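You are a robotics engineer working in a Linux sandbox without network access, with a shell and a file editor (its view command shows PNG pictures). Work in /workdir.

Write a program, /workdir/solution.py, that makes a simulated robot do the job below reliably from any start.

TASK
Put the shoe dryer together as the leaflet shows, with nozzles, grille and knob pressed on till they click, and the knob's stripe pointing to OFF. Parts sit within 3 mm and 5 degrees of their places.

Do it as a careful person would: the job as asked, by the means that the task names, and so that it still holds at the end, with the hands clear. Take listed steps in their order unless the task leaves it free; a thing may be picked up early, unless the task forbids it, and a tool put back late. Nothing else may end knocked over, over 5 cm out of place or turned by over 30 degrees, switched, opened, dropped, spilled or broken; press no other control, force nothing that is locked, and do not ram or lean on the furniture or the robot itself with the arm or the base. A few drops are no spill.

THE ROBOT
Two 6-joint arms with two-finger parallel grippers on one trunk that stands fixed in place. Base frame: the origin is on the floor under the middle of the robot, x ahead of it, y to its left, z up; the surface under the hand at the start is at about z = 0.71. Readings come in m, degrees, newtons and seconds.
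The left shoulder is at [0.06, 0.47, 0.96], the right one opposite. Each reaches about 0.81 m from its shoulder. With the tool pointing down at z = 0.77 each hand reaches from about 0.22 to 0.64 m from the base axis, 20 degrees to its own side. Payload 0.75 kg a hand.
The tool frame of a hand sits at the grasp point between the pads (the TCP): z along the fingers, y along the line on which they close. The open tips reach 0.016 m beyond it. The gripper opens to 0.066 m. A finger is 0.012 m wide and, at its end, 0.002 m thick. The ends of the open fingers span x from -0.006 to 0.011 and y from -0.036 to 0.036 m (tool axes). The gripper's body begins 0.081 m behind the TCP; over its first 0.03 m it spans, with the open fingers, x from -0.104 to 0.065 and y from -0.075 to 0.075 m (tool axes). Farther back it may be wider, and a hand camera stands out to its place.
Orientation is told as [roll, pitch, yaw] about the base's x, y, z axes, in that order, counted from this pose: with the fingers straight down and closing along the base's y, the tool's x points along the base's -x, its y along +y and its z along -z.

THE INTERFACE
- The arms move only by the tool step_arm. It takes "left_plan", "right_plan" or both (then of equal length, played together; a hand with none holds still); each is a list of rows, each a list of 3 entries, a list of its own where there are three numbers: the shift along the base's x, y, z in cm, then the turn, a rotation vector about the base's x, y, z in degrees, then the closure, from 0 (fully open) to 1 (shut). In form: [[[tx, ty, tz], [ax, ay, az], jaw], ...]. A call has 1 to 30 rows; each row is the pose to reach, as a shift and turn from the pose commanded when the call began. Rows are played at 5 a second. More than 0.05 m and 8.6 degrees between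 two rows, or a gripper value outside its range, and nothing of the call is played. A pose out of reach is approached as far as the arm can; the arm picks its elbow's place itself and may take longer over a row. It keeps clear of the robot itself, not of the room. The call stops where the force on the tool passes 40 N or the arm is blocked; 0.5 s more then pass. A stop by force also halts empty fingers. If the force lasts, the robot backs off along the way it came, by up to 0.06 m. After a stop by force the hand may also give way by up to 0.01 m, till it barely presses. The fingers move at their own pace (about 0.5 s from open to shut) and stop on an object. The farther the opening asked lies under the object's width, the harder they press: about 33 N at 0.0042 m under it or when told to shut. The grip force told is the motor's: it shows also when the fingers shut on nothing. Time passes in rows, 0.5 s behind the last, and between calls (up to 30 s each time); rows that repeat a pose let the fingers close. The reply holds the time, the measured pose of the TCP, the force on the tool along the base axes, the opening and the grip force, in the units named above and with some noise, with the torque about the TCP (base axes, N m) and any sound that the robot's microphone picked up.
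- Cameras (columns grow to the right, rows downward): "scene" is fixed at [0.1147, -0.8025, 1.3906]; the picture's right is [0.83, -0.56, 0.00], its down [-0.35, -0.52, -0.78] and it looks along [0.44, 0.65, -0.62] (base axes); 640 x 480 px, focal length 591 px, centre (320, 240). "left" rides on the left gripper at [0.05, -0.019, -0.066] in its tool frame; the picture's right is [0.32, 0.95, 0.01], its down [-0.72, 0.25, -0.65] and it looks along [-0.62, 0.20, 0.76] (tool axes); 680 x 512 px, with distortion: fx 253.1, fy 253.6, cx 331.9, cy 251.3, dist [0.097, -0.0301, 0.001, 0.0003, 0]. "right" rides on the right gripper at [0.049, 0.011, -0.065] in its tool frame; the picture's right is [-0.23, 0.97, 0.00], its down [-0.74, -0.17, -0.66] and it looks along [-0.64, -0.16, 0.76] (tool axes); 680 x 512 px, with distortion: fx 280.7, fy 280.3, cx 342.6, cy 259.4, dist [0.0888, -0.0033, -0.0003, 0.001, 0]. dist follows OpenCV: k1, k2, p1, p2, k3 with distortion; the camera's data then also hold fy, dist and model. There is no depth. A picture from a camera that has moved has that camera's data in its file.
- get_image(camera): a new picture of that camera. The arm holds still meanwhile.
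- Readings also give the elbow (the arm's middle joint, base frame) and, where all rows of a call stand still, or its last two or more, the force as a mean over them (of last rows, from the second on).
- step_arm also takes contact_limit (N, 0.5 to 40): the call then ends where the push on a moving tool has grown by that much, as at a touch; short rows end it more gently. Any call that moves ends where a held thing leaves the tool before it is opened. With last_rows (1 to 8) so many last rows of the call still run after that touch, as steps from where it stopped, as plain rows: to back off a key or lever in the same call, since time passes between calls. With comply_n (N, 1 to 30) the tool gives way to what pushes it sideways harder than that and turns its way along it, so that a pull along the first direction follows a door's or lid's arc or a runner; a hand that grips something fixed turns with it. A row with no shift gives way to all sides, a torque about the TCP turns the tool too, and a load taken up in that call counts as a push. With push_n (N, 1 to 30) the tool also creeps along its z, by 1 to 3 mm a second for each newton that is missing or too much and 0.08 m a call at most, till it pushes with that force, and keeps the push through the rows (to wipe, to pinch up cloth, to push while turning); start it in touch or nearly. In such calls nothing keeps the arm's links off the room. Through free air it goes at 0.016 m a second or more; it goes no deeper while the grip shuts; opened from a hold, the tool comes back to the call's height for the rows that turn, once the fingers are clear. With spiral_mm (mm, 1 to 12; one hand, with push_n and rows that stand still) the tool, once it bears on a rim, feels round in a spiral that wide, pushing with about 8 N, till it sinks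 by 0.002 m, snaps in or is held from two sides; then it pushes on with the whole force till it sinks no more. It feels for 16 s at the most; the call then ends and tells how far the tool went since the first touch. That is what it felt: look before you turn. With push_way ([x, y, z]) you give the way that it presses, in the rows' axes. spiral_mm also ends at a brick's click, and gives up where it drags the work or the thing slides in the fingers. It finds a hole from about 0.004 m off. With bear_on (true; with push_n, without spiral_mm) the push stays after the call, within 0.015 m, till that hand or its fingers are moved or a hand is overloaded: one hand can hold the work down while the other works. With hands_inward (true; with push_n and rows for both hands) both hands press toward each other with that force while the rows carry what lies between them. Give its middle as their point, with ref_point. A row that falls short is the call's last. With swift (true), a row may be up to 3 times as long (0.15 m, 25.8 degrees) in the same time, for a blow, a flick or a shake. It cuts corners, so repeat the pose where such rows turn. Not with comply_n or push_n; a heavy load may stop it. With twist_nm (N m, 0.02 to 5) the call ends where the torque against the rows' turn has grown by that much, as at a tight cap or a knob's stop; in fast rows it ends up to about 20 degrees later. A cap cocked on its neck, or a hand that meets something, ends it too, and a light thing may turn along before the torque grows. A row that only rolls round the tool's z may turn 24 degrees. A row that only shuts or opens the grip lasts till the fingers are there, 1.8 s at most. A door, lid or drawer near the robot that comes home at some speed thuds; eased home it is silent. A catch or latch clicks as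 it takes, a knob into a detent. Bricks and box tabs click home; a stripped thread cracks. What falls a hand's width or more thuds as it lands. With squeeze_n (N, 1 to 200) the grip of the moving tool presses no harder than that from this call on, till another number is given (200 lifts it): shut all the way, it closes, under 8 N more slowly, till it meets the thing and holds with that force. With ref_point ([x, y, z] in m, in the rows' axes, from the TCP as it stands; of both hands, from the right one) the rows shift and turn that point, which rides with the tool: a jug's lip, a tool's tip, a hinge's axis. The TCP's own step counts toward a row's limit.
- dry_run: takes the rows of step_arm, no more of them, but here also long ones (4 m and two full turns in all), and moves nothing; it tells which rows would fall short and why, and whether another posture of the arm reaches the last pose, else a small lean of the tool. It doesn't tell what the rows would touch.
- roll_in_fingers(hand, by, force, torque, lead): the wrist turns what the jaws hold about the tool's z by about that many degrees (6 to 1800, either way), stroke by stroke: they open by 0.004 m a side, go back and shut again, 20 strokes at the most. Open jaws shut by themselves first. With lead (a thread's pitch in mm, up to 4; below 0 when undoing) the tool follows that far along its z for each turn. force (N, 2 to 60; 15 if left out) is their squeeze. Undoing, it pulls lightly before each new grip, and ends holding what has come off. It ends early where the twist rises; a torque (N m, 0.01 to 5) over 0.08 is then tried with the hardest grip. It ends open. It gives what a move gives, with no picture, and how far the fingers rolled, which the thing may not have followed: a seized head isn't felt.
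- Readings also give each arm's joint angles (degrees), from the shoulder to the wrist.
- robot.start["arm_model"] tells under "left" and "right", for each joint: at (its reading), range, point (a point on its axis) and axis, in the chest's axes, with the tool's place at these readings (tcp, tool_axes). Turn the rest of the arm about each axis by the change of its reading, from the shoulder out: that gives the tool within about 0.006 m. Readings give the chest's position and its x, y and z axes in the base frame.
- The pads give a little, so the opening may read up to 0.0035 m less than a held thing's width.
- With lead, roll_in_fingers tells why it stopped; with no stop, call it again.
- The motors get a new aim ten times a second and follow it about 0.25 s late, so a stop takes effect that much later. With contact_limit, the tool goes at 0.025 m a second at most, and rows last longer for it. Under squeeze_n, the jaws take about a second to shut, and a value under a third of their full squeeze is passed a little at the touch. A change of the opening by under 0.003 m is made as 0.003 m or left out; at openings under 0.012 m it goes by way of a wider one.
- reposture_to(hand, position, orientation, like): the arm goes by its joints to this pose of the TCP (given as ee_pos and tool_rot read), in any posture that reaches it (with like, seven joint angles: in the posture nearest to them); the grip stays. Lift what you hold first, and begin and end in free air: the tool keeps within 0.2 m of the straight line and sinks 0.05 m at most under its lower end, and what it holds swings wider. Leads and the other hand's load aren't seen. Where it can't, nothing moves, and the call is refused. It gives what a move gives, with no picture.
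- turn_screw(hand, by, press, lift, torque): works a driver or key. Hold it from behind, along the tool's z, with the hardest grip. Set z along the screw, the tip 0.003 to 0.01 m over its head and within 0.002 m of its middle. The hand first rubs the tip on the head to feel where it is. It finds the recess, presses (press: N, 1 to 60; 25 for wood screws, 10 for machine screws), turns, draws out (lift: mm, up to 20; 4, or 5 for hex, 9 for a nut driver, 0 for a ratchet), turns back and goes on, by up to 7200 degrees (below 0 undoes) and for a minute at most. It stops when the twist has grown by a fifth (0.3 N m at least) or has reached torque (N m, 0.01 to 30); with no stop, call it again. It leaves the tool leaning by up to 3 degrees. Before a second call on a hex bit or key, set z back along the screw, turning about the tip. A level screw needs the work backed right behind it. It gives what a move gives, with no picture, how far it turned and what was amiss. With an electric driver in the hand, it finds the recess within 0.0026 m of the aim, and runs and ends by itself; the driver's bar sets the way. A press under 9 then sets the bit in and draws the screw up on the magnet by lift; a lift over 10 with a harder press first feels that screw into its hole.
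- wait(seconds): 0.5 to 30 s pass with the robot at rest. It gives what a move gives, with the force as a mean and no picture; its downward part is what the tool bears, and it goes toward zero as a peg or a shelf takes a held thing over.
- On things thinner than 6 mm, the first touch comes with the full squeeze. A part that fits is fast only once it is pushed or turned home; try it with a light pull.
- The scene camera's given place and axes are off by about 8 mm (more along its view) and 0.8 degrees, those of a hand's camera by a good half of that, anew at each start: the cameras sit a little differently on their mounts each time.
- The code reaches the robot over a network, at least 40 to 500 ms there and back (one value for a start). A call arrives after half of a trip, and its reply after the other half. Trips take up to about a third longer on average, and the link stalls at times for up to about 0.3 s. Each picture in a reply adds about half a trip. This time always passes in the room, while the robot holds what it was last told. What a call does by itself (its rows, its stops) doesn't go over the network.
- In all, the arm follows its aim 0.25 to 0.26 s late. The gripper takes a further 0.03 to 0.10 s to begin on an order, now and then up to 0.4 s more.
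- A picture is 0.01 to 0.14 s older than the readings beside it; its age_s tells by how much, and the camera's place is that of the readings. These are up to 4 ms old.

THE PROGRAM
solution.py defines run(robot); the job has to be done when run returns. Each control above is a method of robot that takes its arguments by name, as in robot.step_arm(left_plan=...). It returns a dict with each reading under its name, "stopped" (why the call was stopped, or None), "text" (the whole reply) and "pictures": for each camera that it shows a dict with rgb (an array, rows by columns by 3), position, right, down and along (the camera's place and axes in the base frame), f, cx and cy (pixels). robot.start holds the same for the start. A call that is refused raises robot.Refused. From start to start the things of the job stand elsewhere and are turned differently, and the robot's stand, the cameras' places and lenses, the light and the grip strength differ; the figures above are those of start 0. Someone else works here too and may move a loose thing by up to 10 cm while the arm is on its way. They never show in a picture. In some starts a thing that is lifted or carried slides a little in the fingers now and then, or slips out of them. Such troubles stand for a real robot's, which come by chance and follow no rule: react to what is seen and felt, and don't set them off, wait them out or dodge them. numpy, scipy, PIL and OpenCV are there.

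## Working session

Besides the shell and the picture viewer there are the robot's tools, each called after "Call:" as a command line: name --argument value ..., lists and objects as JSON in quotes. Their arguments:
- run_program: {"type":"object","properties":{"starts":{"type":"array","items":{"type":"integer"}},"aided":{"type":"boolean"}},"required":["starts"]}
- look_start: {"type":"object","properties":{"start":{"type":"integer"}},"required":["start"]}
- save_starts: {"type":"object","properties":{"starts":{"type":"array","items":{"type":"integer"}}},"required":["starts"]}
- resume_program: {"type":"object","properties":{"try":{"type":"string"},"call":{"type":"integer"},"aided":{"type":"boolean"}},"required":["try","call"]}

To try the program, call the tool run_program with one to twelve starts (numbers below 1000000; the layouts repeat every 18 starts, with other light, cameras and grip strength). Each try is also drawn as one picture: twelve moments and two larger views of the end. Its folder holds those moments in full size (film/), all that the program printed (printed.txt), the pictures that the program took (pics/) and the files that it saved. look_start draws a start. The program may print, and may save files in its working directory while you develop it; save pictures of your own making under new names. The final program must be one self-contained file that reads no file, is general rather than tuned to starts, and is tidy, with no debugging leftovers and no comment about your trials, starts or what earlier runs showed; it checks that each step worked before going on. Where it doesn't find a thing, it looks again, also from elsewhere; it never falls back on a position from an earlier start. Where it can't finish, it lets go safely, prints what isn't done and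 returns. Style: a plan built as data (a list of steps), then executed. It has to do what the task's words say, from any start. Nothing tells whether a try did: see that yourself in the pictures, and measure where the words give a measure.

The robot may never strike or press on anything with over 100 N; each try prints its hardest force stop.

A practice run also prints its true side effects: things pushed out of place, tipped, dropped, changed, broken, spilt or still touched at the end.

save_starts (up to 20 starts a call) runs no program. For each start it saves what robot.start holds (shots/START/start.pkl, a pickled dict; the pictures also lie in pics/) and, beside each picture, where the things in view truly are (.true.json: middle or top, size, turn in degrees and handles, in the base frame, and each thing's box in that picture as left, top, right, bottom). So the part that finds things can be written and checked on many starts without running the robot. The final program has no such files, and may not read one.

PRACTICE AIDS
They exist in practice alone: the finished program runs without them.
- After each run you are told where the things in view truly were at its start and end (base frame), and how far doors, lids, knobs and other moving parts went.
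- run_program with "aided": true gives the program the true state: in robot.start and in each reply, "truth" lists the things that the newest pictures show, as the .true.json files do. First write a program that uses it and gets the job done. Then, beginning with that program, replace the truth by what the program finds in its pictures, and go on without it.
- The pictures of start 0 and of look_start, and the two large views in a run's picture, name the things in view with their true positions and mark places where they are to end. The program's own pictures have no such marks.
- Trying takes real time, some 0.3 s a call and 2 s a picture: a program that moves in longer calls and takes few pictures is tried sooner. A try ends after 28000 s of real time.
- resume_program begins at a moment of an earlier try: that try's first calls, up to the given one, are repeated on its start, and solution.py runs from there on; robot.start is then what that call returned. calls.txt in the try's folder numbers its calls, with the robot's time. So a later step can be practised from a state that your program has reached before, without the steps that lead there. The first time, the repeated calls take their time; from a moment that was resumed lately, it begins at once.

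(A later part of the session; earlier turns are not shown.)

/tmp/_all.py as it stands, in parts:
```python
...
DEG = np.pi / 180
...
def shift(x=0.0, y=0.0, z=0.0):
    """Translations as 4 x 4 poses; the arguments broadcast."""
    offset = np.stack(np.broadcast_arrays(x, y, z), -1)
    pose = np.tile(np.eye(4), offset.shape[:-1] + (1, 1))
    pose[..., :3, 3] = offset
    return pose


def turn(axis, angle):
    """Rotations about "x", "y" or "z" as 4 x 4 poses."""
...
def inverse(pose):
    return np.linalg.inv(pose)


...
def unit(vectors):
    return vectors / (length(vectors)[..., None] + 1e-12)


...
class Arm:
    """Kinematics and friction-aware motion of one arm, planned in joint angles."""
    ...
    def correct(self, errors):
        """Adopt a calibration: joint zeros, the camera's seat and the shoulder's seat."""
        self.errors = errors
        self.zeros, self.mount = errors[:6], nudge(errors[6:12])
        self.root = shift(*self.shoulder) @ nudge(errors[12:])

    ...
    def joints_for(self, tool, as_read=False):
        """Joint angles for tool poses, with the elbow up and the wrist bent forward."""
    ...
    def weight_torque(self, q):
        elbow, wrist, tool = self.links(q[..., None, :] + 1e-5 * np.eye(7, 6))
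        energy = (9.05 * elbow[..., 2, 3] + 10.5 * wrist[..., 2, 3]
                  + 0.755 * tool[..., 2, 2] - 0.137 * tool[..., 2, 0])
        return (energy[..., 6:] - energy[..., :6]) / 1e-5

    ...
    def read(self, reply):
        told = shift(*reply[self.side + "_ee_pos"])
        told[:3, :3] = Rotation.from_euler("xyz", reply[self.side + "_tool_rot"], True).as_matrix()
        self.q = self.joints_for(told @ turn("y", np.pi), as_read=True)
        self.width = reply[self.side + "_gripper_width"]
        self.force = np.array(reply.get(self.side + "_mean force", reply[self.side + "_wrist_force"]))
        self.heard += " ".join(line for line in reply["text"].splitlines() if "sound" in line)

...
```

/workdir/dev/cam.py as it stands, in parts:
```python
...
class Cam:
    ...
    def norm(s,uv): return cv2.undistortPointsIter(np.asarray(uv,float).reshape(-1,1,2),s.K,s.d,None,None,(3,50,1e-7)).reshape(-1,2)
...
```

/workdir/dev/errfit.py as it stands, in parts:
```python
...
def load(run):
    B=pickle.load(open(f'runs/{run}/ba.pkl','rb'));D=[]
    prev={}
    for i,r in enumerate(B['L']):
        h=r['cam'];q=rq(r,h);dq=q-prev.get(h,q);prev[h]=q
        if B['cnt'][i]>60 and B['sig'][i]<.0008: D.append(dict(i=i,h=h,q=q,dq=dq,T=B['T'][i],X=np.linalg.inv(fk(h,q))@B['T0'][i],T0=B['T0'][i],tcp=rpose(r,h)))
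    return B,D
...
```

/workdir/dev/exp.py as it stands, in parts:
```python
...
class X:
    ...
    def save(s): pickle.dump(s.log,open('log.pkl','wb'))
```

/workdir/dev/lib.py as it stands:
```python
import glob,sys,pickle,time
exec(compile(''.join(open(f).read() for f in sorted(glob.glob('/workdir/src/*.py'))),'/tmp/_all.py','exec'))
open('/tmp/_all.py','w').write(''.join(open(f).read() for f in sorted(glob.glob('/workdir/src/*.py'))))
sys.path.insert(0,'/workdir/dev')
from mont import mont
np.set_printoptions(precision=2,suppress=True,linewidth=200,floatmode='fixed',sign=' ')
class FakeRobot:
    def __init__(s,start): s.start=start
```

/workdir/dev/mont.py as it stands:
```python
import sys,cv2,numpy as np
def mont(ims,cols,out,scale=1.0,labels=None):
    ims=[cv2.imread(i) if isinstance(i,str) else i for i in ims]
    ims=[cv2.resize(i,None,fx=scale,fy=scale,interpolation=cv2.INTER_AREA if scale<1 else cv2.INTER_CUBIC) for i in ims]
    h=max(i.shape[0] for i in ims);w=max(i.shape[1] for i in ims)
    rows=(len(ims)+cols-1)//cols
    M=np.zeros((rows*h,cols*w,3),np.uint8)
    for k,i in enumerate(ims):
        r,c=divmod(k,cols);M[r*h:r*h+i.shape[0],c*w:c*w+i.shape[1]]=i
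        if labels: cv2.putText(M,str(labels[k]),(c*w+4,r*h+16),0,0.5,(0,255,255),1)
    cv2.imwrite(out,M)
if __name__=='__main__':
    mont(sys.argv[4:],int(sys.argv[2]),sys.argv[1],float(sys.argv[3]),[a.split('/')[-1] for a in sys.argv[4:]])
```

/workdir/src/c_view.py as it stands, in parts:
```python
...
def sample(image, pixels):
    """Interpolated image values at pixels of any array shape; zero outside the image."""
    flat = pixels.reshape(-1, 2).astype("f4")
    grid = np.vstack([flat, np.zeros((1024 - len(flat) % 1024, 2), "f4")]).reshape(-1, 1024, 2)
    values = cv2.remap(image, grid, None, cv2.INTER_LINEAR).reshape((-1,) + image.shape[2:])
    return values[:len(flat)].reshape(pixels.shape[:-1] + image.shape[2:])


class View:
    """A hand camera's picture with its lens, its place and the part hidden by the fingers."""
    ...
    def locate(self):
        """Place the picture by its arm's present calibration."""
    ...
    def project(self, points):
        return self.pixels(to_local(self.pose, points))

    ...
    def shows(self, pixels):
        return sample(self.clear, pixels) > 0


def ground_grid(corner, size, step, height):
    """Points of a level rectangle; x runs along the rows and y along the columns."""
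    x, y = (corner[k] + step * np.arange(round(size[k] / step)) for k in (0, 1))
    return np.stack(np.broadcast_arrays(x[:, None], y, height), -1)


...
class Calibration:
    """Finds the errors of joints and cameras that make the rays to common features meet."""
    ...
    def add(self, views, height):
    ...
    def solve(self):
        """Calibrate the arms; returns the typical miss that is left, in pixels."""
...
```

Call:
run_program --starts '[6,7,8,9,10,11,12,13,14,15,16,17]' --aided true

```text
start 6: the program ran to its end; ended at 141 s after 70 calls; force stops 0; side effects: none; picture: runs/009_start6/film.png
truly, at the start (base frame, m): shoe dryer middle [0.459, -0.177, 0.75], turned -96.0 degrees; drip cup middle [0.478, 0.211, 0.724], turned -82.0 degrees; air pipe middle [0.555, 0.14, 0.774], turned 73.0 degrees; drip cup middle [0.48, 0.048, 0.724], turned -96.0 degrees; air pipe middle [0.558, 0.022, 0.774], turned -149.0 degrees; drip cup middle [0.271, -0.287, 0.716], turned -19.0 degrees; air pipe middle [0.508, -0.394, 0.774], turned -174.0 degrees; drip cup middle [0.46, -0.493, 0.724], turned -62.0 degrees; air pipe middle [0.525, -0.504, 0.774], turned 90.0 degrees; air filter middle [0.309, 0.197, 0.72], turned -56.0 degrees; scent cartridge middle [0.238, -0.413, 0.722], turned 7.0 degrees; air nozzle middle [0.344, 0.314, 0.726], turned -165.0 degrees; air nozzle middle [0.411, 0.055, 0.739], turned -96.0 degrees; air nozzle middle [0.392, -0.456, 0.734], turned -176.0 degrees; air nozzle middle [0.306, -0.459, 0.734], turned 157.0 degrees; filter grille middle [0.347, 0.061, 0.726], turned -96.0 degrees
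truly, at the end (base frame, m): shoe dryer middle [0.459, -0.177, 0.75], turned -96.0 degrees; drip cup middle [0.478, 0.211, 0.724], turned -82.0 degrees; air pipe middle [0.555, 0.14, 0.774], turned 73.0 degrees; drip cup middle [0.48, 0.048, 0.724], turned -96.0 degrees; air pipe middle [0.558, 0.022, 0.774], turned -149.0 degrees; drip cup middle [0.271, -0.287, 0.716], turned -19.0 degrees; air pipe middle [0.508, -0.394, 0.774], turned -174.0 degrees; drip cup middle [0.46, -0.493, 0.724], turned -62.0 degrees; air pipe middle [0.525, -0.504, 0.774], turned 90.0 degrees; air filter middle [0.309, 0.197, 0.72], turned -56.0 degrees; scent cartridge middle [0.238, -0.413, 0.722], turned 7.0 degrees; air nozzle middle [0.344, 0.314, 0.726], turned -165.0 degrees; air nozzle middle [0.411, 0.055, 0.739], turned -96.0 degrees; air nozzle middle [0.392, -0.456, 0.734], turned -176.0 degrees; air nozzle middle [0.306, -0.459, 0.734], turned 157.0 degrees; filter grille middle [0.347, 0.061, 0.726], turned -96.0 degrees
cpu 3 s, calls 70

start 7: the program ran to its end; ended at 136 s after 70 calls; force stops 0; side effects: none; picture: runs/009_start7/film.png
truly, at the start (base frame, m): shoe dryer middle [0.474, -0.06, 0.745], turned -87.0 degrees; drip cup middle [0.287, 0.388, 0.713], turned -64.0 degrees; air pipe middle [0.523, 0.272, 0.768], turned 29.0 degrees; drip cup middle [0.461, 0.166, 0.72], turned -87.0 degrees; air pipe middle [0.548, 0.18, 0.768], turned -166.0 degrees; drip cup middle [0.446, -0.231, 0.72], turned -173.0 degrees; air pipe middle [0.582, -0.269, 0.768], turned 44.0 degrees; drip cup middle [0.509, -0.376, 0.72], turned -80.0 degrees; air pipe middle [0.561, -0.41, 0.768], turned -33.0 degrees; air filter middle [0.407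, 0.396, 0.713], turned -76.0 degrees; scent cartridge middle [0.44, -0.349, 0.731], turned 177.0 degrees; air nozzle middle [0.315, 0.235, 0.73], turned 74.0 degrees; air nozzle middle [0.392, 0.163, 0.734], turned -87.0 degrees; air nozzle middle [0.359, -0.267, 0.73], turned -86.0 degrees; air nozzle middle [0.301, -0.277, 0.722], turned 180.0 degrees; filter grille middle [0.329, 0.159, 0.723], turned -87.0 degrees
truly, at the end (base frame, m): shoe dryer middle [0.474, -0.06, 0.745], turned -87.0 degrees; drip cup middle [0.287, 0.388, 0.713], turned -64.0 degrees; air pipe middle [0.523, 0.272, 0.768], turned 29.0 degrees; drip cup middle [0.461, 0.166, 0.72], turned -87.0 degrees; air pipe middle [0.548, 0.18, 0.768], turned -166.0 degrees; drip cup middle [0.446, -0.231, 0.72], turned -173.0 degrees; air pipe middle [0.582, -0.269, 0.768], turned 44.0 degrees; drip cup middle [0.509, -0.376, 0.72], turned -80.0 degrees; air pipe middle [0.561, -0.41, 0.768], turned -33.0 degrees; air filter middle [0.407, 0.396, 0.713], turned -76.0 degrees; scent cartridge middle [0.44, -0.349, 0.731], turned 177.0 degrees; air nozzle middle [0.315, 0.235, 0.73], turned 74.0 degrees; air nozzle middle [0.392, 0.163, 0.734], turned -87.0 degrees; air nozzle middle [0.359, -0.267, 0.73], turned -86.0 degrees; air nozzle middle [0.301, -0.277, 0.722], turned 180.0 degrees; filter grille middle [0.329, 0.159, 0.723], turned -87.0 degrees
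cpu 2 s, calls 70

start 8: the program ran to its end; ended at 117 s after 70 calls; force stops 0; side effects: none; picture: runs/009_start8/film.png
truly, at the start (base frame, m): shoe dryer middle [0.544, -0.097, 0.753], turned -87.0 degrees; drip cup middle [0.529, 0.274, 0.727], turned -69.0 degrees; air pipe middle [0.605, 0.234, 0.778], turned 74.0 degrees; drip cup middle [0.532, 0.131, 0.727], turned -87.0 degrees; air pipe middle [0.626, 0.159, 0.778], turned 11.0 degrees; drip cup middle [0.585, -0.324, 0.727], turned 4.0 degrees; air pipe middle [0.671, -0.329, 0.778], turned 47.0 degrees; drip cup middle [0.558, -0.427, 0.727], turned 180.0 degrees; air pipe middle [0.656, -0.438, 0.778], turned 109.0 degrees; air filter middle [0.427, 0.184, 0.728], turned 18.0 degrees; scent cartridge middle [0.361, -0.377, 0.73], turned -54.0 degrees; air nozzle middle [0.476, 0.344, 0.73], turned -168.0 degrees; air nozzle middle [0.457, 0.127, 0.742], turned -87.0 degrees; air nozzle middle [0.489, -0.363, 0.737], turned 141.0 degrees; air nozzle middle [0.545, -0.246, 0.736], turned 121.0 degrees; filter grille middle [0.388, 0.123, 0.73], turned -87.0 degrees
truly, at the end (base frame, m): shoe dryer middle [0.544, -0.097, 0.753], turned -87.0 degrees; drip cup middle [0.529, 0.274, 0.727], turned -69.0 degrees; air pipe middle [0.605, 0.234, 0.778], turned 74.0 degrees; drip cup middle [0.532, 0.131, 0.727], turned -87.0 degrees; air pipe middle [0.626, 0.159, 0.778], turned 11.0 degrees; drip cup middle [0.585, -0.324, 0.727], turned 4.0 degrees; air pipe middle [0.671, -0.329, 0.778], turned 47.0 degrees; drip cup middle [0.558, -0.427, 0.727], turned 180.0 degrees; air pipe middle [0.656, -0.438, 0.778], turned 109.0 degrees; air filter middle [0.427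, 0.184, 0.728], turned 18.0 degrees; scent cartridge middle [0.361, -0.377, 0.73], turned -54.0 degrees; air nozzle middle [0.476, 0.344, 0.73], turned -168.0 degrees; air nozzle middle [0.457, 0.127, 0.742], turned -87.0 degrees; air nozzle middle [0.489, -0.363, 0.737], turned 141.0 degrees; air nozzle middle [0.545, -0.246, 0.736], turned 121.0 degrees; filter grille middle [0.388, 0.123, 0.73], turned -87.0 degrees
cpu 3 s, calls 70

start 9: the program ran to its end; ended at 141 s after 70 calls; force stops 0; side effects: none; picture: runs/009_start9/film.png
truly, at the start (base frame, m): shoe dryer middle [0.47, 0.063, 0.761], turned -84.0 degrees; drip cup middle [0.4, 0.447, 0.735], turned 19.0 degrees; air pipe middle [0.492, 0.4, 0.785], turned -32.0 degrees; drip cup middle [0.446, 0.29, 0.735], turned -84.0 degrees; air pipe middle [0.51, 0.315, 0.785], turned -80.0 degrees; drip cup middle [0.477, -0.15, 0.735], turned 117.0 degrees; air pipe middle [0.565, -0.125, 0.785], turned 30.0 degrees; drip cup middle [0.534, -0.229, 0.735], turned 65.0 degrees; air pipe middle [0.594, -0.212, 0.785], turned 155.0 degrees; air filter middle [0.315, 0.339, 0.736], turned 156.0 degrees; scent cartridge middle [0.387, -0.263, 0.746], turned -102.0 degrees; air nozzle middle [0.262, 0.451, 0.74], turned 129.0 degrees; air nozzle middle [0.377, 0.283, 0.75], turned -84.0 degrees; air nozzle middle [0.387, -0.13, 0.745], turned 103.0 degrees; air nozzle middle [0.44, -0.236, 0.75], turned 57.0 degrees; filter grille middle [0.314, 0.277, 0.738], turned -84.0 degrees
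truly, at the end (base frame, m): shoe dryer middle [0.47, 0.063, 0.761], turned -84.0 degrees; drip cup middle [0.4, 0.447, 0.735], turned 19.0 degrees; air pipe middle [0.492, 0.4, 0.785], turned -32.0 degrees; drip cup middle [0.446, 0.29, 0.735], turned -84.0 degrees; air pipe middle [0.51, 0.315, 0.785], turned -80.0 degrees; drip cup middle [0.477, -0.15, 0.735], turned 117.0 degrees; air pipe middle [0.565, -0.125, 0.785], turned 30.0 degrees; drip cup middle [0.534, -0.229, 0.735], turned 65.0 degrees; air pipe middle [0.594, -0.212, 0.785], turned 155.0 degrees; air filter middle [0.315, 0.339, 0.736], turned 156.0 degrees; scent cartridge middle [0.387, -0.263, 0.746], turned -102.0 degrees; air nozzle middle [0.262, 0.451, 0.74], turned 129.0 degrees; air nozzle middle [0.377, 0.283, 0.75], turned -84.0 degrees; air nozzle middle [0.387, -0.13, 0.745], turned 103.0 degrees; air nozzle middle [0.44, -0.236, 0.75], turned 57.0 degrees; filter grille middle [0.314, 0.277, 0.738], turned -84.0 degrees
cpu 1 s, calls 70

start 10: the program ran to its end; ended at 113 s after 70 calls; force stops 0; side effects: none; picture: runs/009_start10/film.png
truly, at the start (base frame, m): shoe dryer middle [0.435, -0.114, 0.748], turned -93.0 degrees; drip cup middle [0.35, 0.264, 0.723], turned 159.0 degrees; air pipe middle [0.522, 0.195, 0.772], turned -140.0 degrees; drip cup middle [0.447, 0.11, 0.723], turned -93.0 degrees; air pipe middle [0.527, 0.124, 0.772], turned 134.0 degrees; drip cup middle [0.371, -0.382, 0.723], turned 41.0 degrees; air pipe middle [0.559, -0.323, 0.772], turned -45.0 degrees; drip cup middle [0.446, -0.45, 0.723], turned 77.0 degrees; air pipe middle [0.53, -0.428, 0.772], turned 11.0 degrees; air filter middle [0.481, 0.247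, 0.723], turned 19.0 degrees; scent cartridge middle [0.39, -0.267, 0.733], turned 126.0 degrees; air nozzle middle [0.424, 0.319, 0.724], turned -180.0 degrees; air nozzle middle [0.568, 0.093, 0.732], turned -104.0 degrees; air nozzle middle [0.226, -0.265, 0.724], turned 29.0 degrees; air nozzle middle [0.228, -0.437, 0.724], turned 91.0 degrees; filter grille middle [0.304, 0.117, 0.725], turned -93.0 degrees
truly, at the end (base frame, m): shoe dryer middle [0.435, -0.114, 0.748], turned -93.0 degrees; drip cup middle [0.35, 0.264, 0.723], turned 159.0 degrees; air pipe middle [0.522, 0.195, 0.772], turned -140.0 degrees; drip cup middle [0.447, 0.11, 0.723], turned -93.0 degrees; air pipe middle [0.527, 0.124, 0.772], turned 134.0 degrees; drip cup middle [0.371, -0.382, 0.723], turned 41.0 degrees; air pipe middle [0.559, -0.323, 0.772], turned -45.0 degrees; drip cup middle [0.446, -0.45, 0.723], turned 77.0 degrees; air pipe middle [0.53, -0.428, 0.772], turned 11.0 degrees; air filter middle [0.481, 0.247, 0.723], turned 19.0 degrees; scent cartridge middle [0.39, -0.267, 0.733], turned 126.0 degrees; air nozzle middle [0.424, 0.319, 0.724], turned -180.0 degrees; air nozzle middle [0.568, 0.093, 0.732], turned -104.0 degrees; air nozzle middle [0.226, -0.265, 0.724], turned 29.0 degrees; air nozzle middle [0.228, -0.437, 0.724], turned 91.0 degrees; filter grille middle [0.304, 0.117, 0.725], turned -93.0 degrees
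cpu 2 s, calls 70

start 11: the program ran to its end; ended at 118 s after 70 calls; force stops 0; side effects: none; picture: runs/009_start11/film.png
truly, at the start (base frame, m): shoe dryer middle [0.426, -0.169, 0.761], turned -93.0 degrees; drip cup middle [0.448, 0.163, 0.736], turned -37.0 degrees; air pipe middle [0.516, 0.183, 0.786], turned -32.0 degrees; drip cup middle [0.44, 0.056, 0.736], turned -93.0 degrees; air pipe middle [0.519, 0.04, 0.786], turned 84.0 degrees; drip cup middle [0.284, -0.34, 0.736], turned 69.0 degrees; air pipe middle [0.48, -0.432, 0.786], turned 69.0 degrees; drip cup middle [0.419, -0.516, 0.736], turned -116.0 degrees; air pipe middle [0.496, -0.541, 0.786], turned 34.0 degrees; air filter middle [0.369, 0.198, 0.737], turned -68.0 degrees; scent cartridge middle [0.396, -0.308, 0.739], turned -180.0 degrees; air nozzle middle [0.291, 0.353, 0.738], turned -97.0 degrees; air nozzle middle [0.364, 0.061, 0.751], turned -93.0 degrees; air nozzle middle [0.425, -0.409, 0.746], turned -58.0 degrees; air nozzle middle [0.321, -0.41, 0.746], turned 29.0 degrees; filter grille middle [0.294, 0.065, 0.739], turned -93.0 degrees
truly, at the end (base frame, m): shoe dryer middle [0.426, -0.169, 0.761], turned -93.0 degrees; drip cup middle [0.448, 0.163, 0.736], turned -37.0 degrees; air pipe middle [0.516, 0.183, 0.786], turned -32.0 degrees; drip cup middle [0.44, 0.056, 0.736], turned -93.0 degrees; air pipe middle [0.519, 0.04, 0.786], turned 84.0 degrees; drip cup middle [0.284, -0.34, 0.736], turned 69.0 degrees; air pipe middle [0.48, -0.432, 0.786], turned 69.0 degrees; drip cup middle [0.419, -0.516, 0.736], turned -116.0 degrees; air pipe middle [0.496, -0.541, 0.786], turned 34.0 degrees; air filter middle [0.369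, 0.198, 0.737], turned -68.0 degrees; scent cartridge middle [0.396, -0.308, 0.739], turned -180.0 degrees; air nozzle middle [0.291, 0.353, 0.738], turned -97.0 degrees; air nozzle middle [0.364, 0.061, 0.751], turned -93.0 degrees; air nozzle middle [0.425, -0.409, 0.746], turned -58.0 degrees; air nozzle middle [0.321, -0.41, 0.746], turned 29.0 degrees; filter grille middle [0.294, 0.065, 0.739], turned -93.0 degrees
cpu 3 s, calls 70

start 12: the program ran to its end; ended at 114 s after 70 calls; force stops 0; side effects: none; picture: runs/009_start12/film.png
truly, at the start (base frame, m): shoe dryer middle [0.478, 0.05, 0.752], turned -87.0 degrees; drip cup middle [0.467, 0.348, 0.727], turned 87.0 degrees; air pipe middle [0.548, 0.374, 0.777], turned 107.0 degrees; drip cup middle [0.467, 0.273, 0.727], turned -87.0 degrees; air pipe middle [0.538, 0.278, 0.777], turned 138.0 degrees; drip cup middle [0.37, -0.22, 0.727], turned -72.0 degrees; air pipe middle [0.543, -0.15, 0.777], turned -118.0 degrees; drip cup middle [0.494, -0.298, 0.727], turned 173.0 degrees; air pipe middle [0.596, -0.245, 0.777], turned 91.0 degrees; air filter middle [0.327, 0.443, 0.728], turned 84.0 degrees; scent cartridge middle [0.313, -0.254, 0.73], turned -83.0 degrees; air nozzle middle [0.361, 0.419, 0.737], turned -124.0 degrees; air nozzle middle [0.395, 0.27, 0.742], turned -87.0 degrees; air nozzle middle [0.311, -0.086, 0.729], turned -47.0 degrees; air nozzle middle [0.48, -0.139, 0.737], turned -145.0 degrees; filter grille middle [0.329, 0.266, 0.73], turned -87.0 degrees
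truly, at the end (base frame, m): shoe dryer middle [0.478, 0.05, 0.752], turned -87.0 degrees; drip cup middle [0.467, 0.348, 0.727], turned 87.0 degrees; air pipe middle [0.548, 0.374, 0.777], turned 107.0 degrees; drip cup middle [0.467, 0.273, 0.727], turned -87.0 degrees; air pipe middle [0.538, 0.278, 0.777], turned 138.0 degrees; drip cup middle [0.37, -0.22, 0.727], turned -72.0 degrees; air pipe middle [0.543, -0.15, 0.777], turned -118.0 degrees; drip cup middle [0.494, -0.298, 0.727], turned 173.0 degrees; air pipe middle [0.596, -0.245, 0.777], turned 91.0 degrees; air filter middle [0.327, 0.443, 0.728], turned 84.0 degrees; scent cartridge middle [0.313, -0.254, 0.73], turned -83.0 degrees; air nozzle middle [0.361, 0.419, 0.737], turned -124.0 degrees; air nozzle middle [0.395, 0.27, 0.742], turned -87.0 degrees; air nozzle middle [0.311, -0.086, 0.729], turned -47.0 degrees; air nozzle middle [0.48, -0.139, 0.737], turned -145.0 degrees; filter grille middle [0.329, 0.266, 0.73], turned -87.0 degrees
cpu 2 s, calls 70

start 13: the program ran to its end; ended at 117 s after 70 calls; force stops 0; side effects: none; picture: runs/009_start13/film.png
truly, at the start (base frame, m): shoe dryer middle [0.484, -0.053, 0.745], turned -85.0 degrees; drip cup middle [0.374, 0.367, 0.711], turned 17.0 degrees; air pipe middle [0.518, 0.276, 0.77], turned -85.0 degrees; drip cup middle [0.464, 0.174, 0.719], turned -85.0 degrees; air pipe middle [0.552, 0.187, 0.77], turned -131.0 degrees; drip cup middle [0.5, -0.299, 0.719], turned 165.0 degrees; air pipe middle [0.57, -0.308, 0.77], turned 28.0 degrees; drip cup middle [0.439, -0.38, 0.719], turned 0.0 degrees; air pipe middle [0.601, -0.381, 0.77], turned 85.0 degrees; air filter middle [0.32, 0.233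, 0.719], turned 15.0 degrees; scent cartridge middle [0.511, -0.208, 0.722], turned 175.0 degrees; air nozzle middle [0.413, 0.248, 0.729], turned 151.0 degrees; air nozzle middle [0.395, 0.168, 0.734], turned -85.0 degrees; air nozzle middle [0.284, -0.378, 0.721], turned 46.0 degrees; air nozzle middle [0.384, -0.39, 0.729], turned -53.0 degrees; filter grille middle [0.332, 0.163, 0.721], turned -85.0 degrees
truly, at the end (base frame, m): shoe dryer middle [0.484, -0.053, 0.745], turned -85.0 degrees; drip cup middle [0.374, 0.367, 0.711], turned 17.0 degrees; air pipe middle [0.518, 0.276, 0.77], turned -85.0 degrees; drip cup middle [0.464, 0.174, 0.719], turned -85.0 degrees; air pipe middle [0.552, 0.187, 0.77], turned -131.0 degrees; drip cup middle [0.5, -0.299, 0.719], turned 165.0 degrees; air pipe middle [0.57, -0.308, 0.77], turned 28.0 degrees; drip cup middle [0.439, -0.38, 0.719], turned 0.0 degrees; air pipe middle [0.601, -0.381, 0.77], turned 85.0 degrees; air filter middle [0.32, 0.233, 0.719], turned 15.0 degrees; scent cartridge middle [0.511, -0.208, 0.722], turned 175.0 degrees; air nozzle middle [0.413, 0.248, 0.729], turned 151.0 degrees; air nozzle middle [0.395, 0.168, 0.734], turned -85.0 degrees; air nozzle middle [0.284, -0.378, 0.721], turned 46.0 degrees; air nozzle middle [0.384, -0.39, 0.729], turned -53.0 degrees; filter grille middle [0.332, 0.163, 0.721], turned -85.0 degrees
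cpu 1 s, calls 70

start 14: the program ran to its end; ended at 139 s after 70 calls; force stops 0; side effects: none; picture: runs/009_start14/film.png
truly, at the start (base frame, m): shoe dryer middle [0.485, -0.021, 0.752], turned -90.0 degrees; drip cup middle [0.403, 0.287, 0.728], turned 91.0 degrees; air pipe middle [0.571, 0.294, 0.777], turned -21.0 degrees; drip cup middle [0.486, 0.204, 0.728], turned -90.0 degrees; air pipe middle [0.566, 0.225, 0.777], turned -35.0 degrees; drip cup middle [0.483, -0.286, 0.728], turned -44.0 degrees; air pipe middle [0.6, -0.262, 0.777], turned 155.0 degrees; drip cup middle [0.354, -0.244, 0.728], turned -144.0 degrees; air pipe middle [0.561, -0.361, 0.777], turned 21.0 degrees; air filter middle [0.314, 0.29, 0.728], turned 61.0 degrees; scent cartridge middle [0.519, -0.381, 0.738], turned -173.0 degrees; air nozzle middle [0.402, 0.429, 0.729], turned 31.0 degrees; air nozzle middle [0.409, 0.204, 0.742], turned -90.0 degrees; air nozzle middle [0.43, -0.204, 0.737], turned 43.0 degrees; air nozzle middle [0.375, -0.297, 0.737], turned -57.0 degrees; filter grille middle [0.34, 0.204, 0.73], turned -90.0 degrees
truly, at the end (base frame, m): shoe dryer middle [0.485, -0.021, 0.752], turned -90.0 degrees; drip cup middle [0.403, 0.287, 0.728], turned 91.0 degrees; air pipe middle [0.571, 0.294, 0.777], turned -21.0 degrees; drip cup middle [0.486, 0.204, 0.728], turned -90.0 degrees; air pipe middle [0.566, 0.225, 0.777], turned -35.0 degrees; drip cup middle [0.483, -0.286, 0.728], turned -44.0 degrees; air pipe middle [0.6, -0.262, 0.777], turned 155.0 degrees; drip cup middle [0.354, -0.244, 0.728], turned -144.0 degrees; air pipe middle [0.561, -0.361, 0.777], turned 21.0 degrees; air filter middle [0.314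, 0.29, 0.728], turned 61.0 degrees; scent cartridge middle [0.519, -0.381, 0.738], turned -173.0 degrees; air nozzle middle [0.402, 0.429, 0.729], turned 31.0 degrees; air nozzle middle [0.409, 0.204, 0.742], turned -90.0 degrees; air nozzle middle [0.43, -0.204, 0.737], turned 43.0 degrees; air nozzle middle [0.375, -0.297, 0.737], turned -57.0 degrees; filter grille middle [0.34, 0.204, 0.73], turned -90.0 degrees
cpu 1 s, calls 70

start 15: the program ran to its end; ended at 115 s after 70 calls; force stops 0; side effects: none; picture: runs/009_start15/film.png
truly, at the start (base frame, m): shoe dryer middle [0.54, -0.13, 0.76], turned -92.0 degrees; drip cup middle [0.477, 0.223, 0.736], turned -164.0 degrees; air pipe middle [0.574, 0.197, 0.785], turned 156.0 degrees; drip cup middle [0.498, 0.1, 0.736], turned -89.0 degrees; air pipe middle [0.563, 0.104, 0.785], turned -71.0 degrees; drip cup middle [0.354, -0.284, 0.732], turned 45.0 degrees; air pipe middle [0.582, -0.32, 0.785], turned -112.0 degrees; drip cup middle [0.323, -0.372, 0.733], turned 50.0 degrees; air pipe middle [0.602, -0.466, 0.785], turned -60.0 degrees; air filter middle [0.308, 0.167, 0.733], turned 26.0 degrees; scent cartridge middle [0.391, -0.426, 0.746], turned 49.0 degrees; air nozzle middle [0.424, 0.339, 0.737], turned 159.0 degrees; air nozzle middle [0.424, 0.099, 0.75], turned -89.0 degrees; air nozzle middle [0.505, -0.376, 0.745], turned -102.0 degrees; air nozzle middle [0.444, -0.47, 0.745], turned 12.0 degrees; filter grille middle [0.356, 0.099, 0.738], turned -89.0 degrees
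truly, at the end (base frame, m): shoe dryer middle [0.54, -0.13, 0.76], turned -92.0 degrees; drip cup middle [0.477, 0.223, 0.736], turned -164.0 degrees; air pipe middle [0.574, 0.197, 0.785], turned 156.0 degrees; drip cup middle [0.498, 0.1, 0.736], turned -89.0 degrees; air pipe middle [0.563, 0.104, 0.785], turned -71.0 degrees; drip cup middle [0.354, -0.284, 0.732], turned 45.0 degrees; air pipe middle [0.582, -0.32, 0.785], turned -112.0 degrees; drip cup middle [0.323, -0.372, 0.733], turned 50.0 degrees; air pipe middle [0.602, -0.466, 0.785], turned -60.0 degrees; air filter middle [0.308, 0.167, 0.733], turned 26.0 degrees; scent cartridge middle [0.391, -0.426, 0.746], turned 49.0 degrees; air nozzle middle [0.424, 0.339, 0.737], turned 159.0 degrees; air nozzle middle [0.424, 0.099, 0.75], turned -89.0 degrees; air nozzle middle [0.505, -0.376, 0.745], turned -102.0 degrees; air nozzle middle [0.444, -0.47, 0.745], turned 12.0 degrees; filter grille middle [0.356, 0.099, 0.738], turned -89.0 degrees
cpu 4 s, calls 70

start 16: the program ran to its end; ended at 126 s after 70 calls; force stops 0; side effects: none; picture: runs/009_start16/film.png
truly, at the start (base frame, m): shoe dryer middle [0.504, -0.163, 0.753], turned -84.0 degrees; drip cup middle [0.453, 0.259, 0.725], turned 12.0 degrees; air pipe middle [0.562, 0.169, 0.777], turned 116.0 degrees; drip cup middle [0.482, 0.058, 0.729], turned -84.0 degrees; air pipe middle [0.579, 0.072, 0.777], turned -167.0 degrees; drip cup middle [0.377, -0.493, 0.729], turned -35.0 degrees; air pipe middle [0.613, -0.367, 0.777], turned -145.0 degrees; drip cup middle [0.528, -0.546, 0.729], turned 136.0 degrees; air pipe middle [0.628, -0.526, 0.777], turned 63.0 degrees; air filter middle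 [0.325, 0.231, 0.727], turned -21.0 degrees; scent cartridge middle [0.378, -0.379, 0.739], turned 82.0 degrees; air nozzle middle [0.366, 0.119, 0.738], turned -13.0 degrees; air nozzle middle [0.406, 0.05, 0.743], turned -84.0 degrees; air nozzle middle [0.528, -0.388, 0.738], turned 99.0 degrees; air nozzle middle [0.449, -0.312, 0.731], turned 146.0 degrees; filter grille middle [0.336, 0.043, 0.731], turned -84.0 degrees
truly, at the end (base frame, m): shoe dryer middle [0.504, -0.163, 0.753], turned -84.0 degrees; drip cup middle [0.453, 0.259, 0.725], turned 12.0 degrees; air pipe middle [0.562, 0.169, 0.777], turned 116.0 degrees; drip cup middle [0.482, 0.058, 0.729], turned -84.0 degrees; air pipe middle [0.579, 0.072, 0.777], turned -167.0 degrees; drip cup middle [0.377, -0.493, 0.729], turned -35.0 degrees; air pipe middle [0.613, -0.367, 0.777], turned -145.0 degrees; drip cup middle [0.528, -0.546, 0.729], turned 136.0 degrees; air pipe middle [0.628, -0.526, 0.777], turned 63.0 degrees; air filter middle [0.325, 0.231, 0.727], turned -21.0 degrees; scent cartridge middle [0.378, -0.379, 0.739], turned 82.0 degrees; air nozzle middle [0.366, 0.119, 0.738], turned -13.0 degrees; air nozzle middle [0.406, 0.05, 0.743], turned -84.0 degrees; air nozzle middle [0.528, -0.388, 0.738], turned 99.0 degrees; air nozzle middle [0.449, -0.312, 0.731], turned 146.0 degrees; filter grille middle [0.336, 0.043, 0.731], turned -84.0 degrees
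cpu 4 s, calls 70

start 17: the program ran to its end; ended at 141 s after 70 calls; force stops 0; side effects: none; picture: runs/009_start17/film.png
truly, at the start (base frame, m): shoe dryer middle [0.466, -0.021, 0.752], turned -83.0 degrees; drip cup middle [0.268, 0.383, 0.723], turned 5.0 degrees; air pipe middle [0.512, 0.306, 0.776], turned 141.0 degrees; drip cup middle [0.44, 0.203, 0.727], turned -83.0 degrees; air pipe middle [0.513, 0.211, 0.776], turned 162.0 degrees; drip cup middle [0.515, -0.267, 0.727], turned 106.0 degrees; air pipe middle [0.628, -0.255, 0.776], turned -80.0 degrees; drip cup middle [0.488, -0.358, 0.727], turned 65.0 degrees; air pipe middle [0.581, -0.379, 0.776], turned 47.0 degrees; air filter middle [0.44, 0.35, 0.728], turned 46.0 degrees; scent cartridge middle [0.384, -0.192, 0.738], turned -157.0 degrees; air nozzle middle [0.336, 0.36, 0.737], turned -149.0 degrees; air nozzle middle [0.366, 0.194, 0.741], turned -83.0 degrees; air nozzle middle [0.351, -0.353, 0.737], turned -37.0 degrees; air nozzle middle [0.504, -0.195, 0.737], turned -133.0 degrees; filter grille middle [0.298, 0.186, 0.729], turned -83.0 degrees
truly, at the end (base frame, m): shoe dryer middle [0.466, -0.021, 0.752], turned -83.0 degrees; drip cup middle [0.268, 0.383, 0.723], turned 5.0 degrees; air pipe middle [0.512, 0.306, 0.776], turned 141.0 degrees; drip cup middle [0.44, 0.203, 0.727], turned -83.0 degrees; air pipe middle [0.513, 0.211, 0.776], turned 162.0 degrees; drip cup middle [0.515, -0.267, 0.727], turned 106.0 degrees; air pipe middle [0.628, -0.255, 0.776], turned -80.0 degrees; drip cup middle [0.488, -0.358, 0.727], turned 65.0 degrees; air pipe middle [0.581, -0.379, 0.776], turned 47.0 degrees; air filter middle [0.44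, 0.35, 0.728], turned 46.0 degrees; scent cartridge middle [0.384, -0.192, 0.738], turned -157.0 degrees; air nozzle middle [0.336, 0.36, 0.737], turned -149.0 degrees; air nozzle middle [0.366, 0.194, 0.741], turned -83.0 degrees; air nozzle middle [0.351, -0.353, 0.737], turned -37.0 degrees; air nozzle middle [0.504, -0.195, 0.737], turned -133.0 degrees; filter grille middle [0.298, 0.186, 0.729], turned -83.0 degrees
cpu 1 s, calls 70
```

```bash
cd /workdir && ls runs/008_start0 runs/008_start0/pics | head -24; ls runs
```

```text
runs/008_start0:
calls.txt
film
film.png
pics
printed.txt
rec.pkl
solution.py

runs/008_start0/pics:
000_left.json
000_left.png
000_right.json
000_right.png
000_scene.json
000_scene.png
008_left.json
008_left.png
010_left.json
010_left.png
013_left.json
013_left.png
015_left.json
015_left.png
002_start1
003_start0
005_start0
005_start1
006_start0
007_start14
007_start17
007_start32
008_start0
008_start1
008_start2
008_start3
008_start4
008_start5
009_start10
009_start11
009_start12
009_start13
009_start14
009_start15
009_start16
009_start17
009_start6
009_start7
009_start8
009_start9
```

```bash
cd /workdir && cat >> dev/lib.py <<'EOF'
import os,json
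def records(run):
    out=[]
    with open(f'/workdir/runs/{run}/rec.pkl','rb') as f:
        while True:
            try: out.append(pickle.load(f))
            except Exception: break
    files=[f for f in sorted(glob.glob(f'/workdir/runs/{run}/pics/*.png'),key=lambda f:int(os.path.basename(f).split('_')[0])) if not os.path.basename(f).startswith('000')]
    k=0
    for name,kw,r in out:
        if name=='get_image' and k<len(files): r['file']=files[k];k+=1
    return out
def picture(kw,r):
    p=dict(r['pictures'][kw['camera']]);p['rgb']=np.ascontiguousarray(cv2.imread(r['file'])[...,::-1]);return p
def layout_run(n): return ('008' if n<6 else '009')+f'_start{n}'
def dataset(n):
    run=layout_run(n) if isinstance(n,int) else n
    R=records(run);arms={h:Arm(FakeRobot(R[0][2]),h) for h in('left','right')}
    f=f'/workdir/runs/{run}/errors.npy'
    if os.path.exists(f):
        for a,e in zip(arms.values(),np.load(f)): a.correct(e)
    V=[];truth={}
    for name,kw,r in R:
        for t in r.get('truth') or []:
            if not any(k[0]==t['name'] and np.linalg.norm(np.subtract(k[1],t['centre']))<.015 for k in truth): truth[t['name'],tuple(t['centre'])]=t
        if 'time_s' in r:
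            for a in arms.values(): a.read(r)
        if name=='get_image': V.append(View(arms[kw['camera']],picture(kw,r)))
    return list(arms.values()),V,list(truth.values())
EOF
cat > dev/mkcal.py <<'EOF'
from lib import *
cv2.setNumThreads(1)
for n in map(int,sys.argv[1:]):
    arms,V,tr=dataset(n)
    for a in arms:a.correct(np.zeros(18))
    for v in V:v.locate()
    t=time.time();C=Calibration(arms);C.add(V,.73);m=C.solve()
    np.save(f'runs/{layout_run(n)}/errors.npy',[a.errors for a in arms])
    cnt=np.zeros(len(V),int)
    for i,j,r in C.pairs: cnt[[i,j]]+=len(r)
    ref=np.array([v.tool for v in V]);refc=np.array([v.pose for v in V])
    C.pairs=[p for p in C.pairs if p[0]%16<13 and p[1]%16<13]
    for a in arms:a.correct(np.zeros(18))
    C.solve()
    T=np.array([v.tool for v in V]);A=T[:,:3,3];B=ref[:,:3,3]
    R,_=Rotation.align_vectors(B-B.mean(0),A-A.mean(0));e=R.apply(A-A.mean(0))-(B-B.mean(0))
    X=inverse(np.array([v.pose for v in V]))@T-inverse(refc)@ref
    print(n,round(m,2),int(time.time()-t),'s n',cnt.sum()//2,'low',np.sort(cnt)[:3],'rms %.2f'%(np.sqrt((e**2).sum(1).mean())*1e3),X[0,:3,3]*1e3,X[-1,:3,3]*1e3,flush=True)
EOF
export OMP_NUM_THREADS=1 OPENBLAS_NUM_THREADS=1; python dev/mkcal.py 0 1 2 3 4 5 6 7 8 > /tmp/a.txt & python dev/mkcal.py 9 10 11 12 13 14 15 16 17 > /tmp/b.txt; wait; cat /tmp/a.txt /tmp/b.txt
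python dev/mont.py view/a.png 4 0.55 runs/008_start3/pics/0[1-9]*_right.png
```

```text
0 0.24 27 s n 6105 low [ 137  156  215] rms 0.64 [ 0.05  0.04 -0.10] [-0.05 -0.03  0.41]
1 0.19 28 s n 9114 low [ 114  127  168] rms 0.18 [-0.08 -0.01 -0.13] [ 0.10  0.08 -0.04]
2 0.2 32 s n 7472 low [ 115  204  244] rms 0.41 [ 0.00 -0.03 -0.04] [ 0.00  0.07  0.30]
3 0.24 27 s n 7911 low [ 165  173  181] rms 0.33 [ 0.15  0.04  0.26] [ 0.25 -0.06 -0.15]
4 0.18 29 s n 8206 low [ 194  204  206] rms 0.65 [-0.03 -0.02  0.02] [ 0.01 -0.01 -0.10]
5 0.23 29 s n 6814 low [  81  152  223] rms 1.24 [-0.05  0.07 -0.33] [-0.09  0.02 -0.35]
6 0.2 32 s n 10014 low [ 203  354  420] rms 0.33 [ 0.04 -0.02 -0.10] [-0.07 -0.25 -0.03]
7 0.19 26 s n 9434 low [ 161  233  297] rms 0.25 [ 0.05  0.03 -0.13] [-0.05  0.07  0.02]
8 0.19 24 s n 9307 low [ 188  190  271] rms 0.30 [ 0.03 -0.01 -0.07] [ 0.11 -0.05 -0.00]
9 0.17 25 s n 8719 low [ 129  156  165] rms 0.24 [-0.06 -0.21  0.04] [-0.10  0.06  0.12]
10 0.25 31 s n 8521 low [ 208  279  281] rms 0.25 [-0.01 -0.04 -0.02] [-0.01  0.02 -0.02]
11 0.19 28 s n 7519 low [  84  109  228] rms 0.29 [ 0.06 -0.01 -0.09] [ 0.03  0.06  0.07]
12 0.18 27 s n 8416 low [  82   95  109] rms 0.56 [ 0.17  0.08 -0.26] [ 0.22  0.01 -0.27]
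13 0.19 30 s n 10622 low [ 125  220  247] rms 0.55 [ 0.04 -0.01  0.03] [-0.07  0.14 -0.22]
14 0.22 28 s n 6584 low [  83   99  201] rms 0.24 [ 0.10  0.08  0.03] [ 0.03 -0.03  0.01]
15 0.17 27 s n 7327 low [ 52  84  98] rms 0.42 [ 0.02  0.02 -0.02] [-0.10 -0.02  0.05]
16 0.17 26 s n 6871 low [ 118  135  187] rms 0.25 [ 0.00  0.03  0.11] [-0.01 -0.14 -0.10]
17 0.17 22 s n 8637 low [ 134  150  168] rms 0.12 [-0.00 -0.02  0.05] [ 0.14 -0.06  0.00]
```

View /workdir/view/a.png

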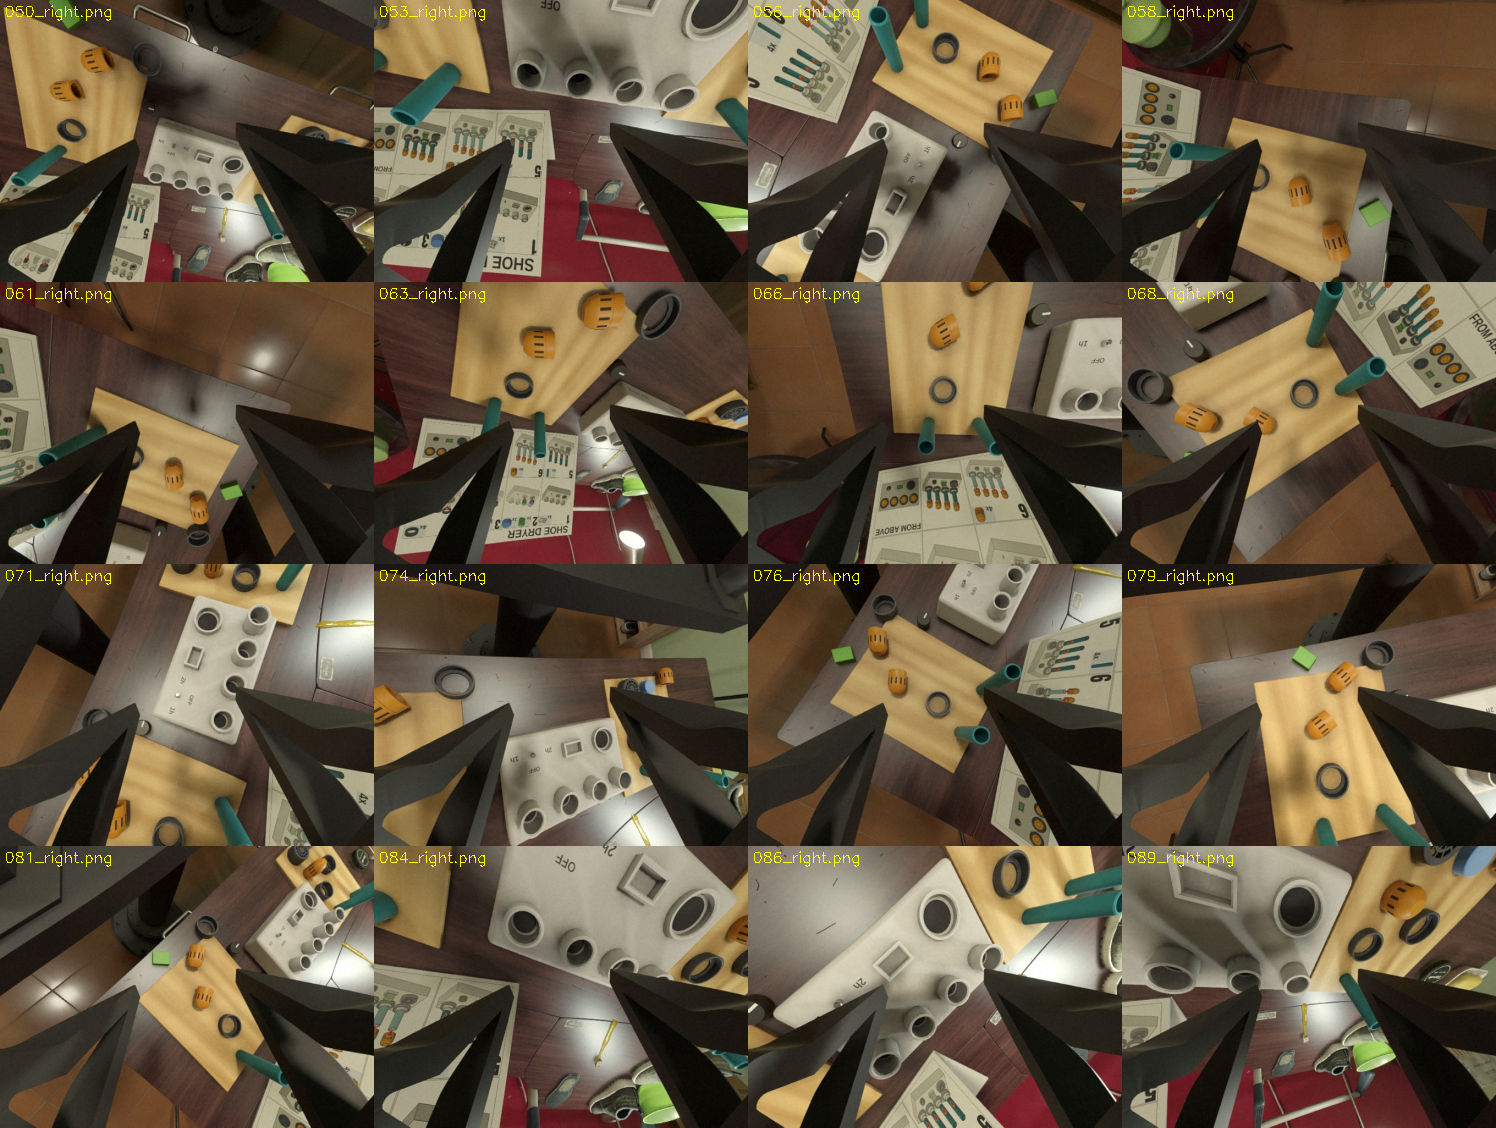

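```bash
cd /workdir && cat >> dev/lib.py <<'EOF'
def commands(R):
    """yield (index, side, arm, aims per row, reply) for step_arm calls"""
    arms={h:Arm(FakeRobot(R[0][2]),h) for h in('left','right')};cmd={}
    for i,(name,kw,r) in enumerate(R):
        if not isinstance(r,dict): continue
        if name=='reposture_to':
            T=shift(*kw['position']);T[:3,:3]=Rotation.from_euler('xyz',kw['orientation'],True).as_matrix();cmd[kw['hand']]=T@turn('y',np.pi);arms[kw['hand']].read(r)
        if name=='step_arm':
            h='left' if 'left_plan' in kw else 'right';a=arms[h];Ts=[]
            if h not in cmd: continue
            for s,t,j in kw[h+'_plan']:
                T=cmd[h].copy();T[:3,3]+=np.array(s)/100;T[:3,:3]=Rotation.from_rotvec(t,True).as_matrix()@T[:3,:3];Ts.append(T)
            cmd[h]=T;a.before=a.q;a.read(r)
            yield i,h,a,a.joints_for(np.array(Ts),True),r
EOF
cat > dev/t_fric.py <<'EOF'
from lib import *
D=[]
for n in range(18):
    for i,h,a,aims,r in commands(records(layout_run(n))):
        D.append((n*2+(h=='right'),a.q,a.q-a.before,a.q-aims[-1],a.weight_torque(a.q),aims[-1]-aims[-4]))
ids=np.array([d[0] for d in D]);Q,dq,E,G,last=[np.array([d[k] for d in D]) for k in range(1,6)]
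for j in range(6):
    ok=(abs(dq[:,j])>2*DEG)&(np.sign(last[:,j])==np.sign(dq[:,j]));w=np.sign(dq[ok,j]);g=G[ok,j]
    A=np.c_[np.ones(ok.sum()),g,-w,-w*abs(g)];y=E[ok,j]/DEG
    x=np.linalg.lstsq(np.r_[A,np.eye(4)*.05],np.r_[y,0,0,0,0],rcond=None)[0];res=y-A@x
    m=np.array([[res[(ids[ok]==k)&(w==s)].mean() for s in(-1,1)] for k in range(36)])
    print(j,np.round(x,3).tolist(),'G',g.min().round(2),g.max().round(2),'rms up/down',res[w>0].std().round(3),res[w<0].std().round(3),'per-arm',m.std(0),'corr',np.corrcoef(m.T)[0,1].round(2))
EOF
python dev/t_fric.py
cat > dev/t_ortho.py <<'EOF'
from lib import *
ims=[]
for n in map(int,sys.argv[1:]):
    arms,V,tr=dataset(n)
    z=[t for t in tr if t['name']=='shoe dryer'][0]['foot_top_z'][0]
    G=ground_grid((.16,-.66),(.6,1.3),.0018,z+.022);S=[]
    for v in V:
        uv=v.project(G);c=sample(v.rgb,uv).astype('f4');d=v.eye-G
        c[~v.shows(uv)|(unit(d)[...,2]<.5)]=np.nan;S.append(c)
    ims.append(np.nan_to_num(np.nanmedian(S,0)).astype('u1')[::-1,::-1,::-1])
mont(ims,2,'view/a.png')
EOF
python dev/t_ortho.py 0 3 5 6 10 15 2>/dev/null
```

```text
0 [-0.002, 0.0, 0.156, 0.0] G 0.0 0.0 rms up/down 0.099 0.168 per-arm [ 0.07  0.04] corr 0.04
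1 [0.23, 0.166, 0.514, 0.092] G 2.34 9.09 rms up/down 0.225 0.183 per-arm [ 0.10  0.08] corr -0.16
2 [0.296, 0.024, 0.649, -0.058] G 2.42 3.6 rms up/down 0.225 0.422 per-arm [ 0.17  0.10] corr -0.11
3 [-0.024, 0.636, 0.126, 0.073] G -0.35 0.46 rms up/down 0.184 0.139 per-arm [ 0.05  0.08] corr -0.04
4 [-0.009, 0.389, 0.254, -0.297] G -0.23 0.45 rms up/down 0.218 0.271 per-arm [ 0.09  0.07] corr -0.24
5 [0.009, 0.812, 0.162, 0.78] G -0.05 0.07 rms up/down 0.237 0.226 per-arm [ 0.10  0.08] corr -0.35
```

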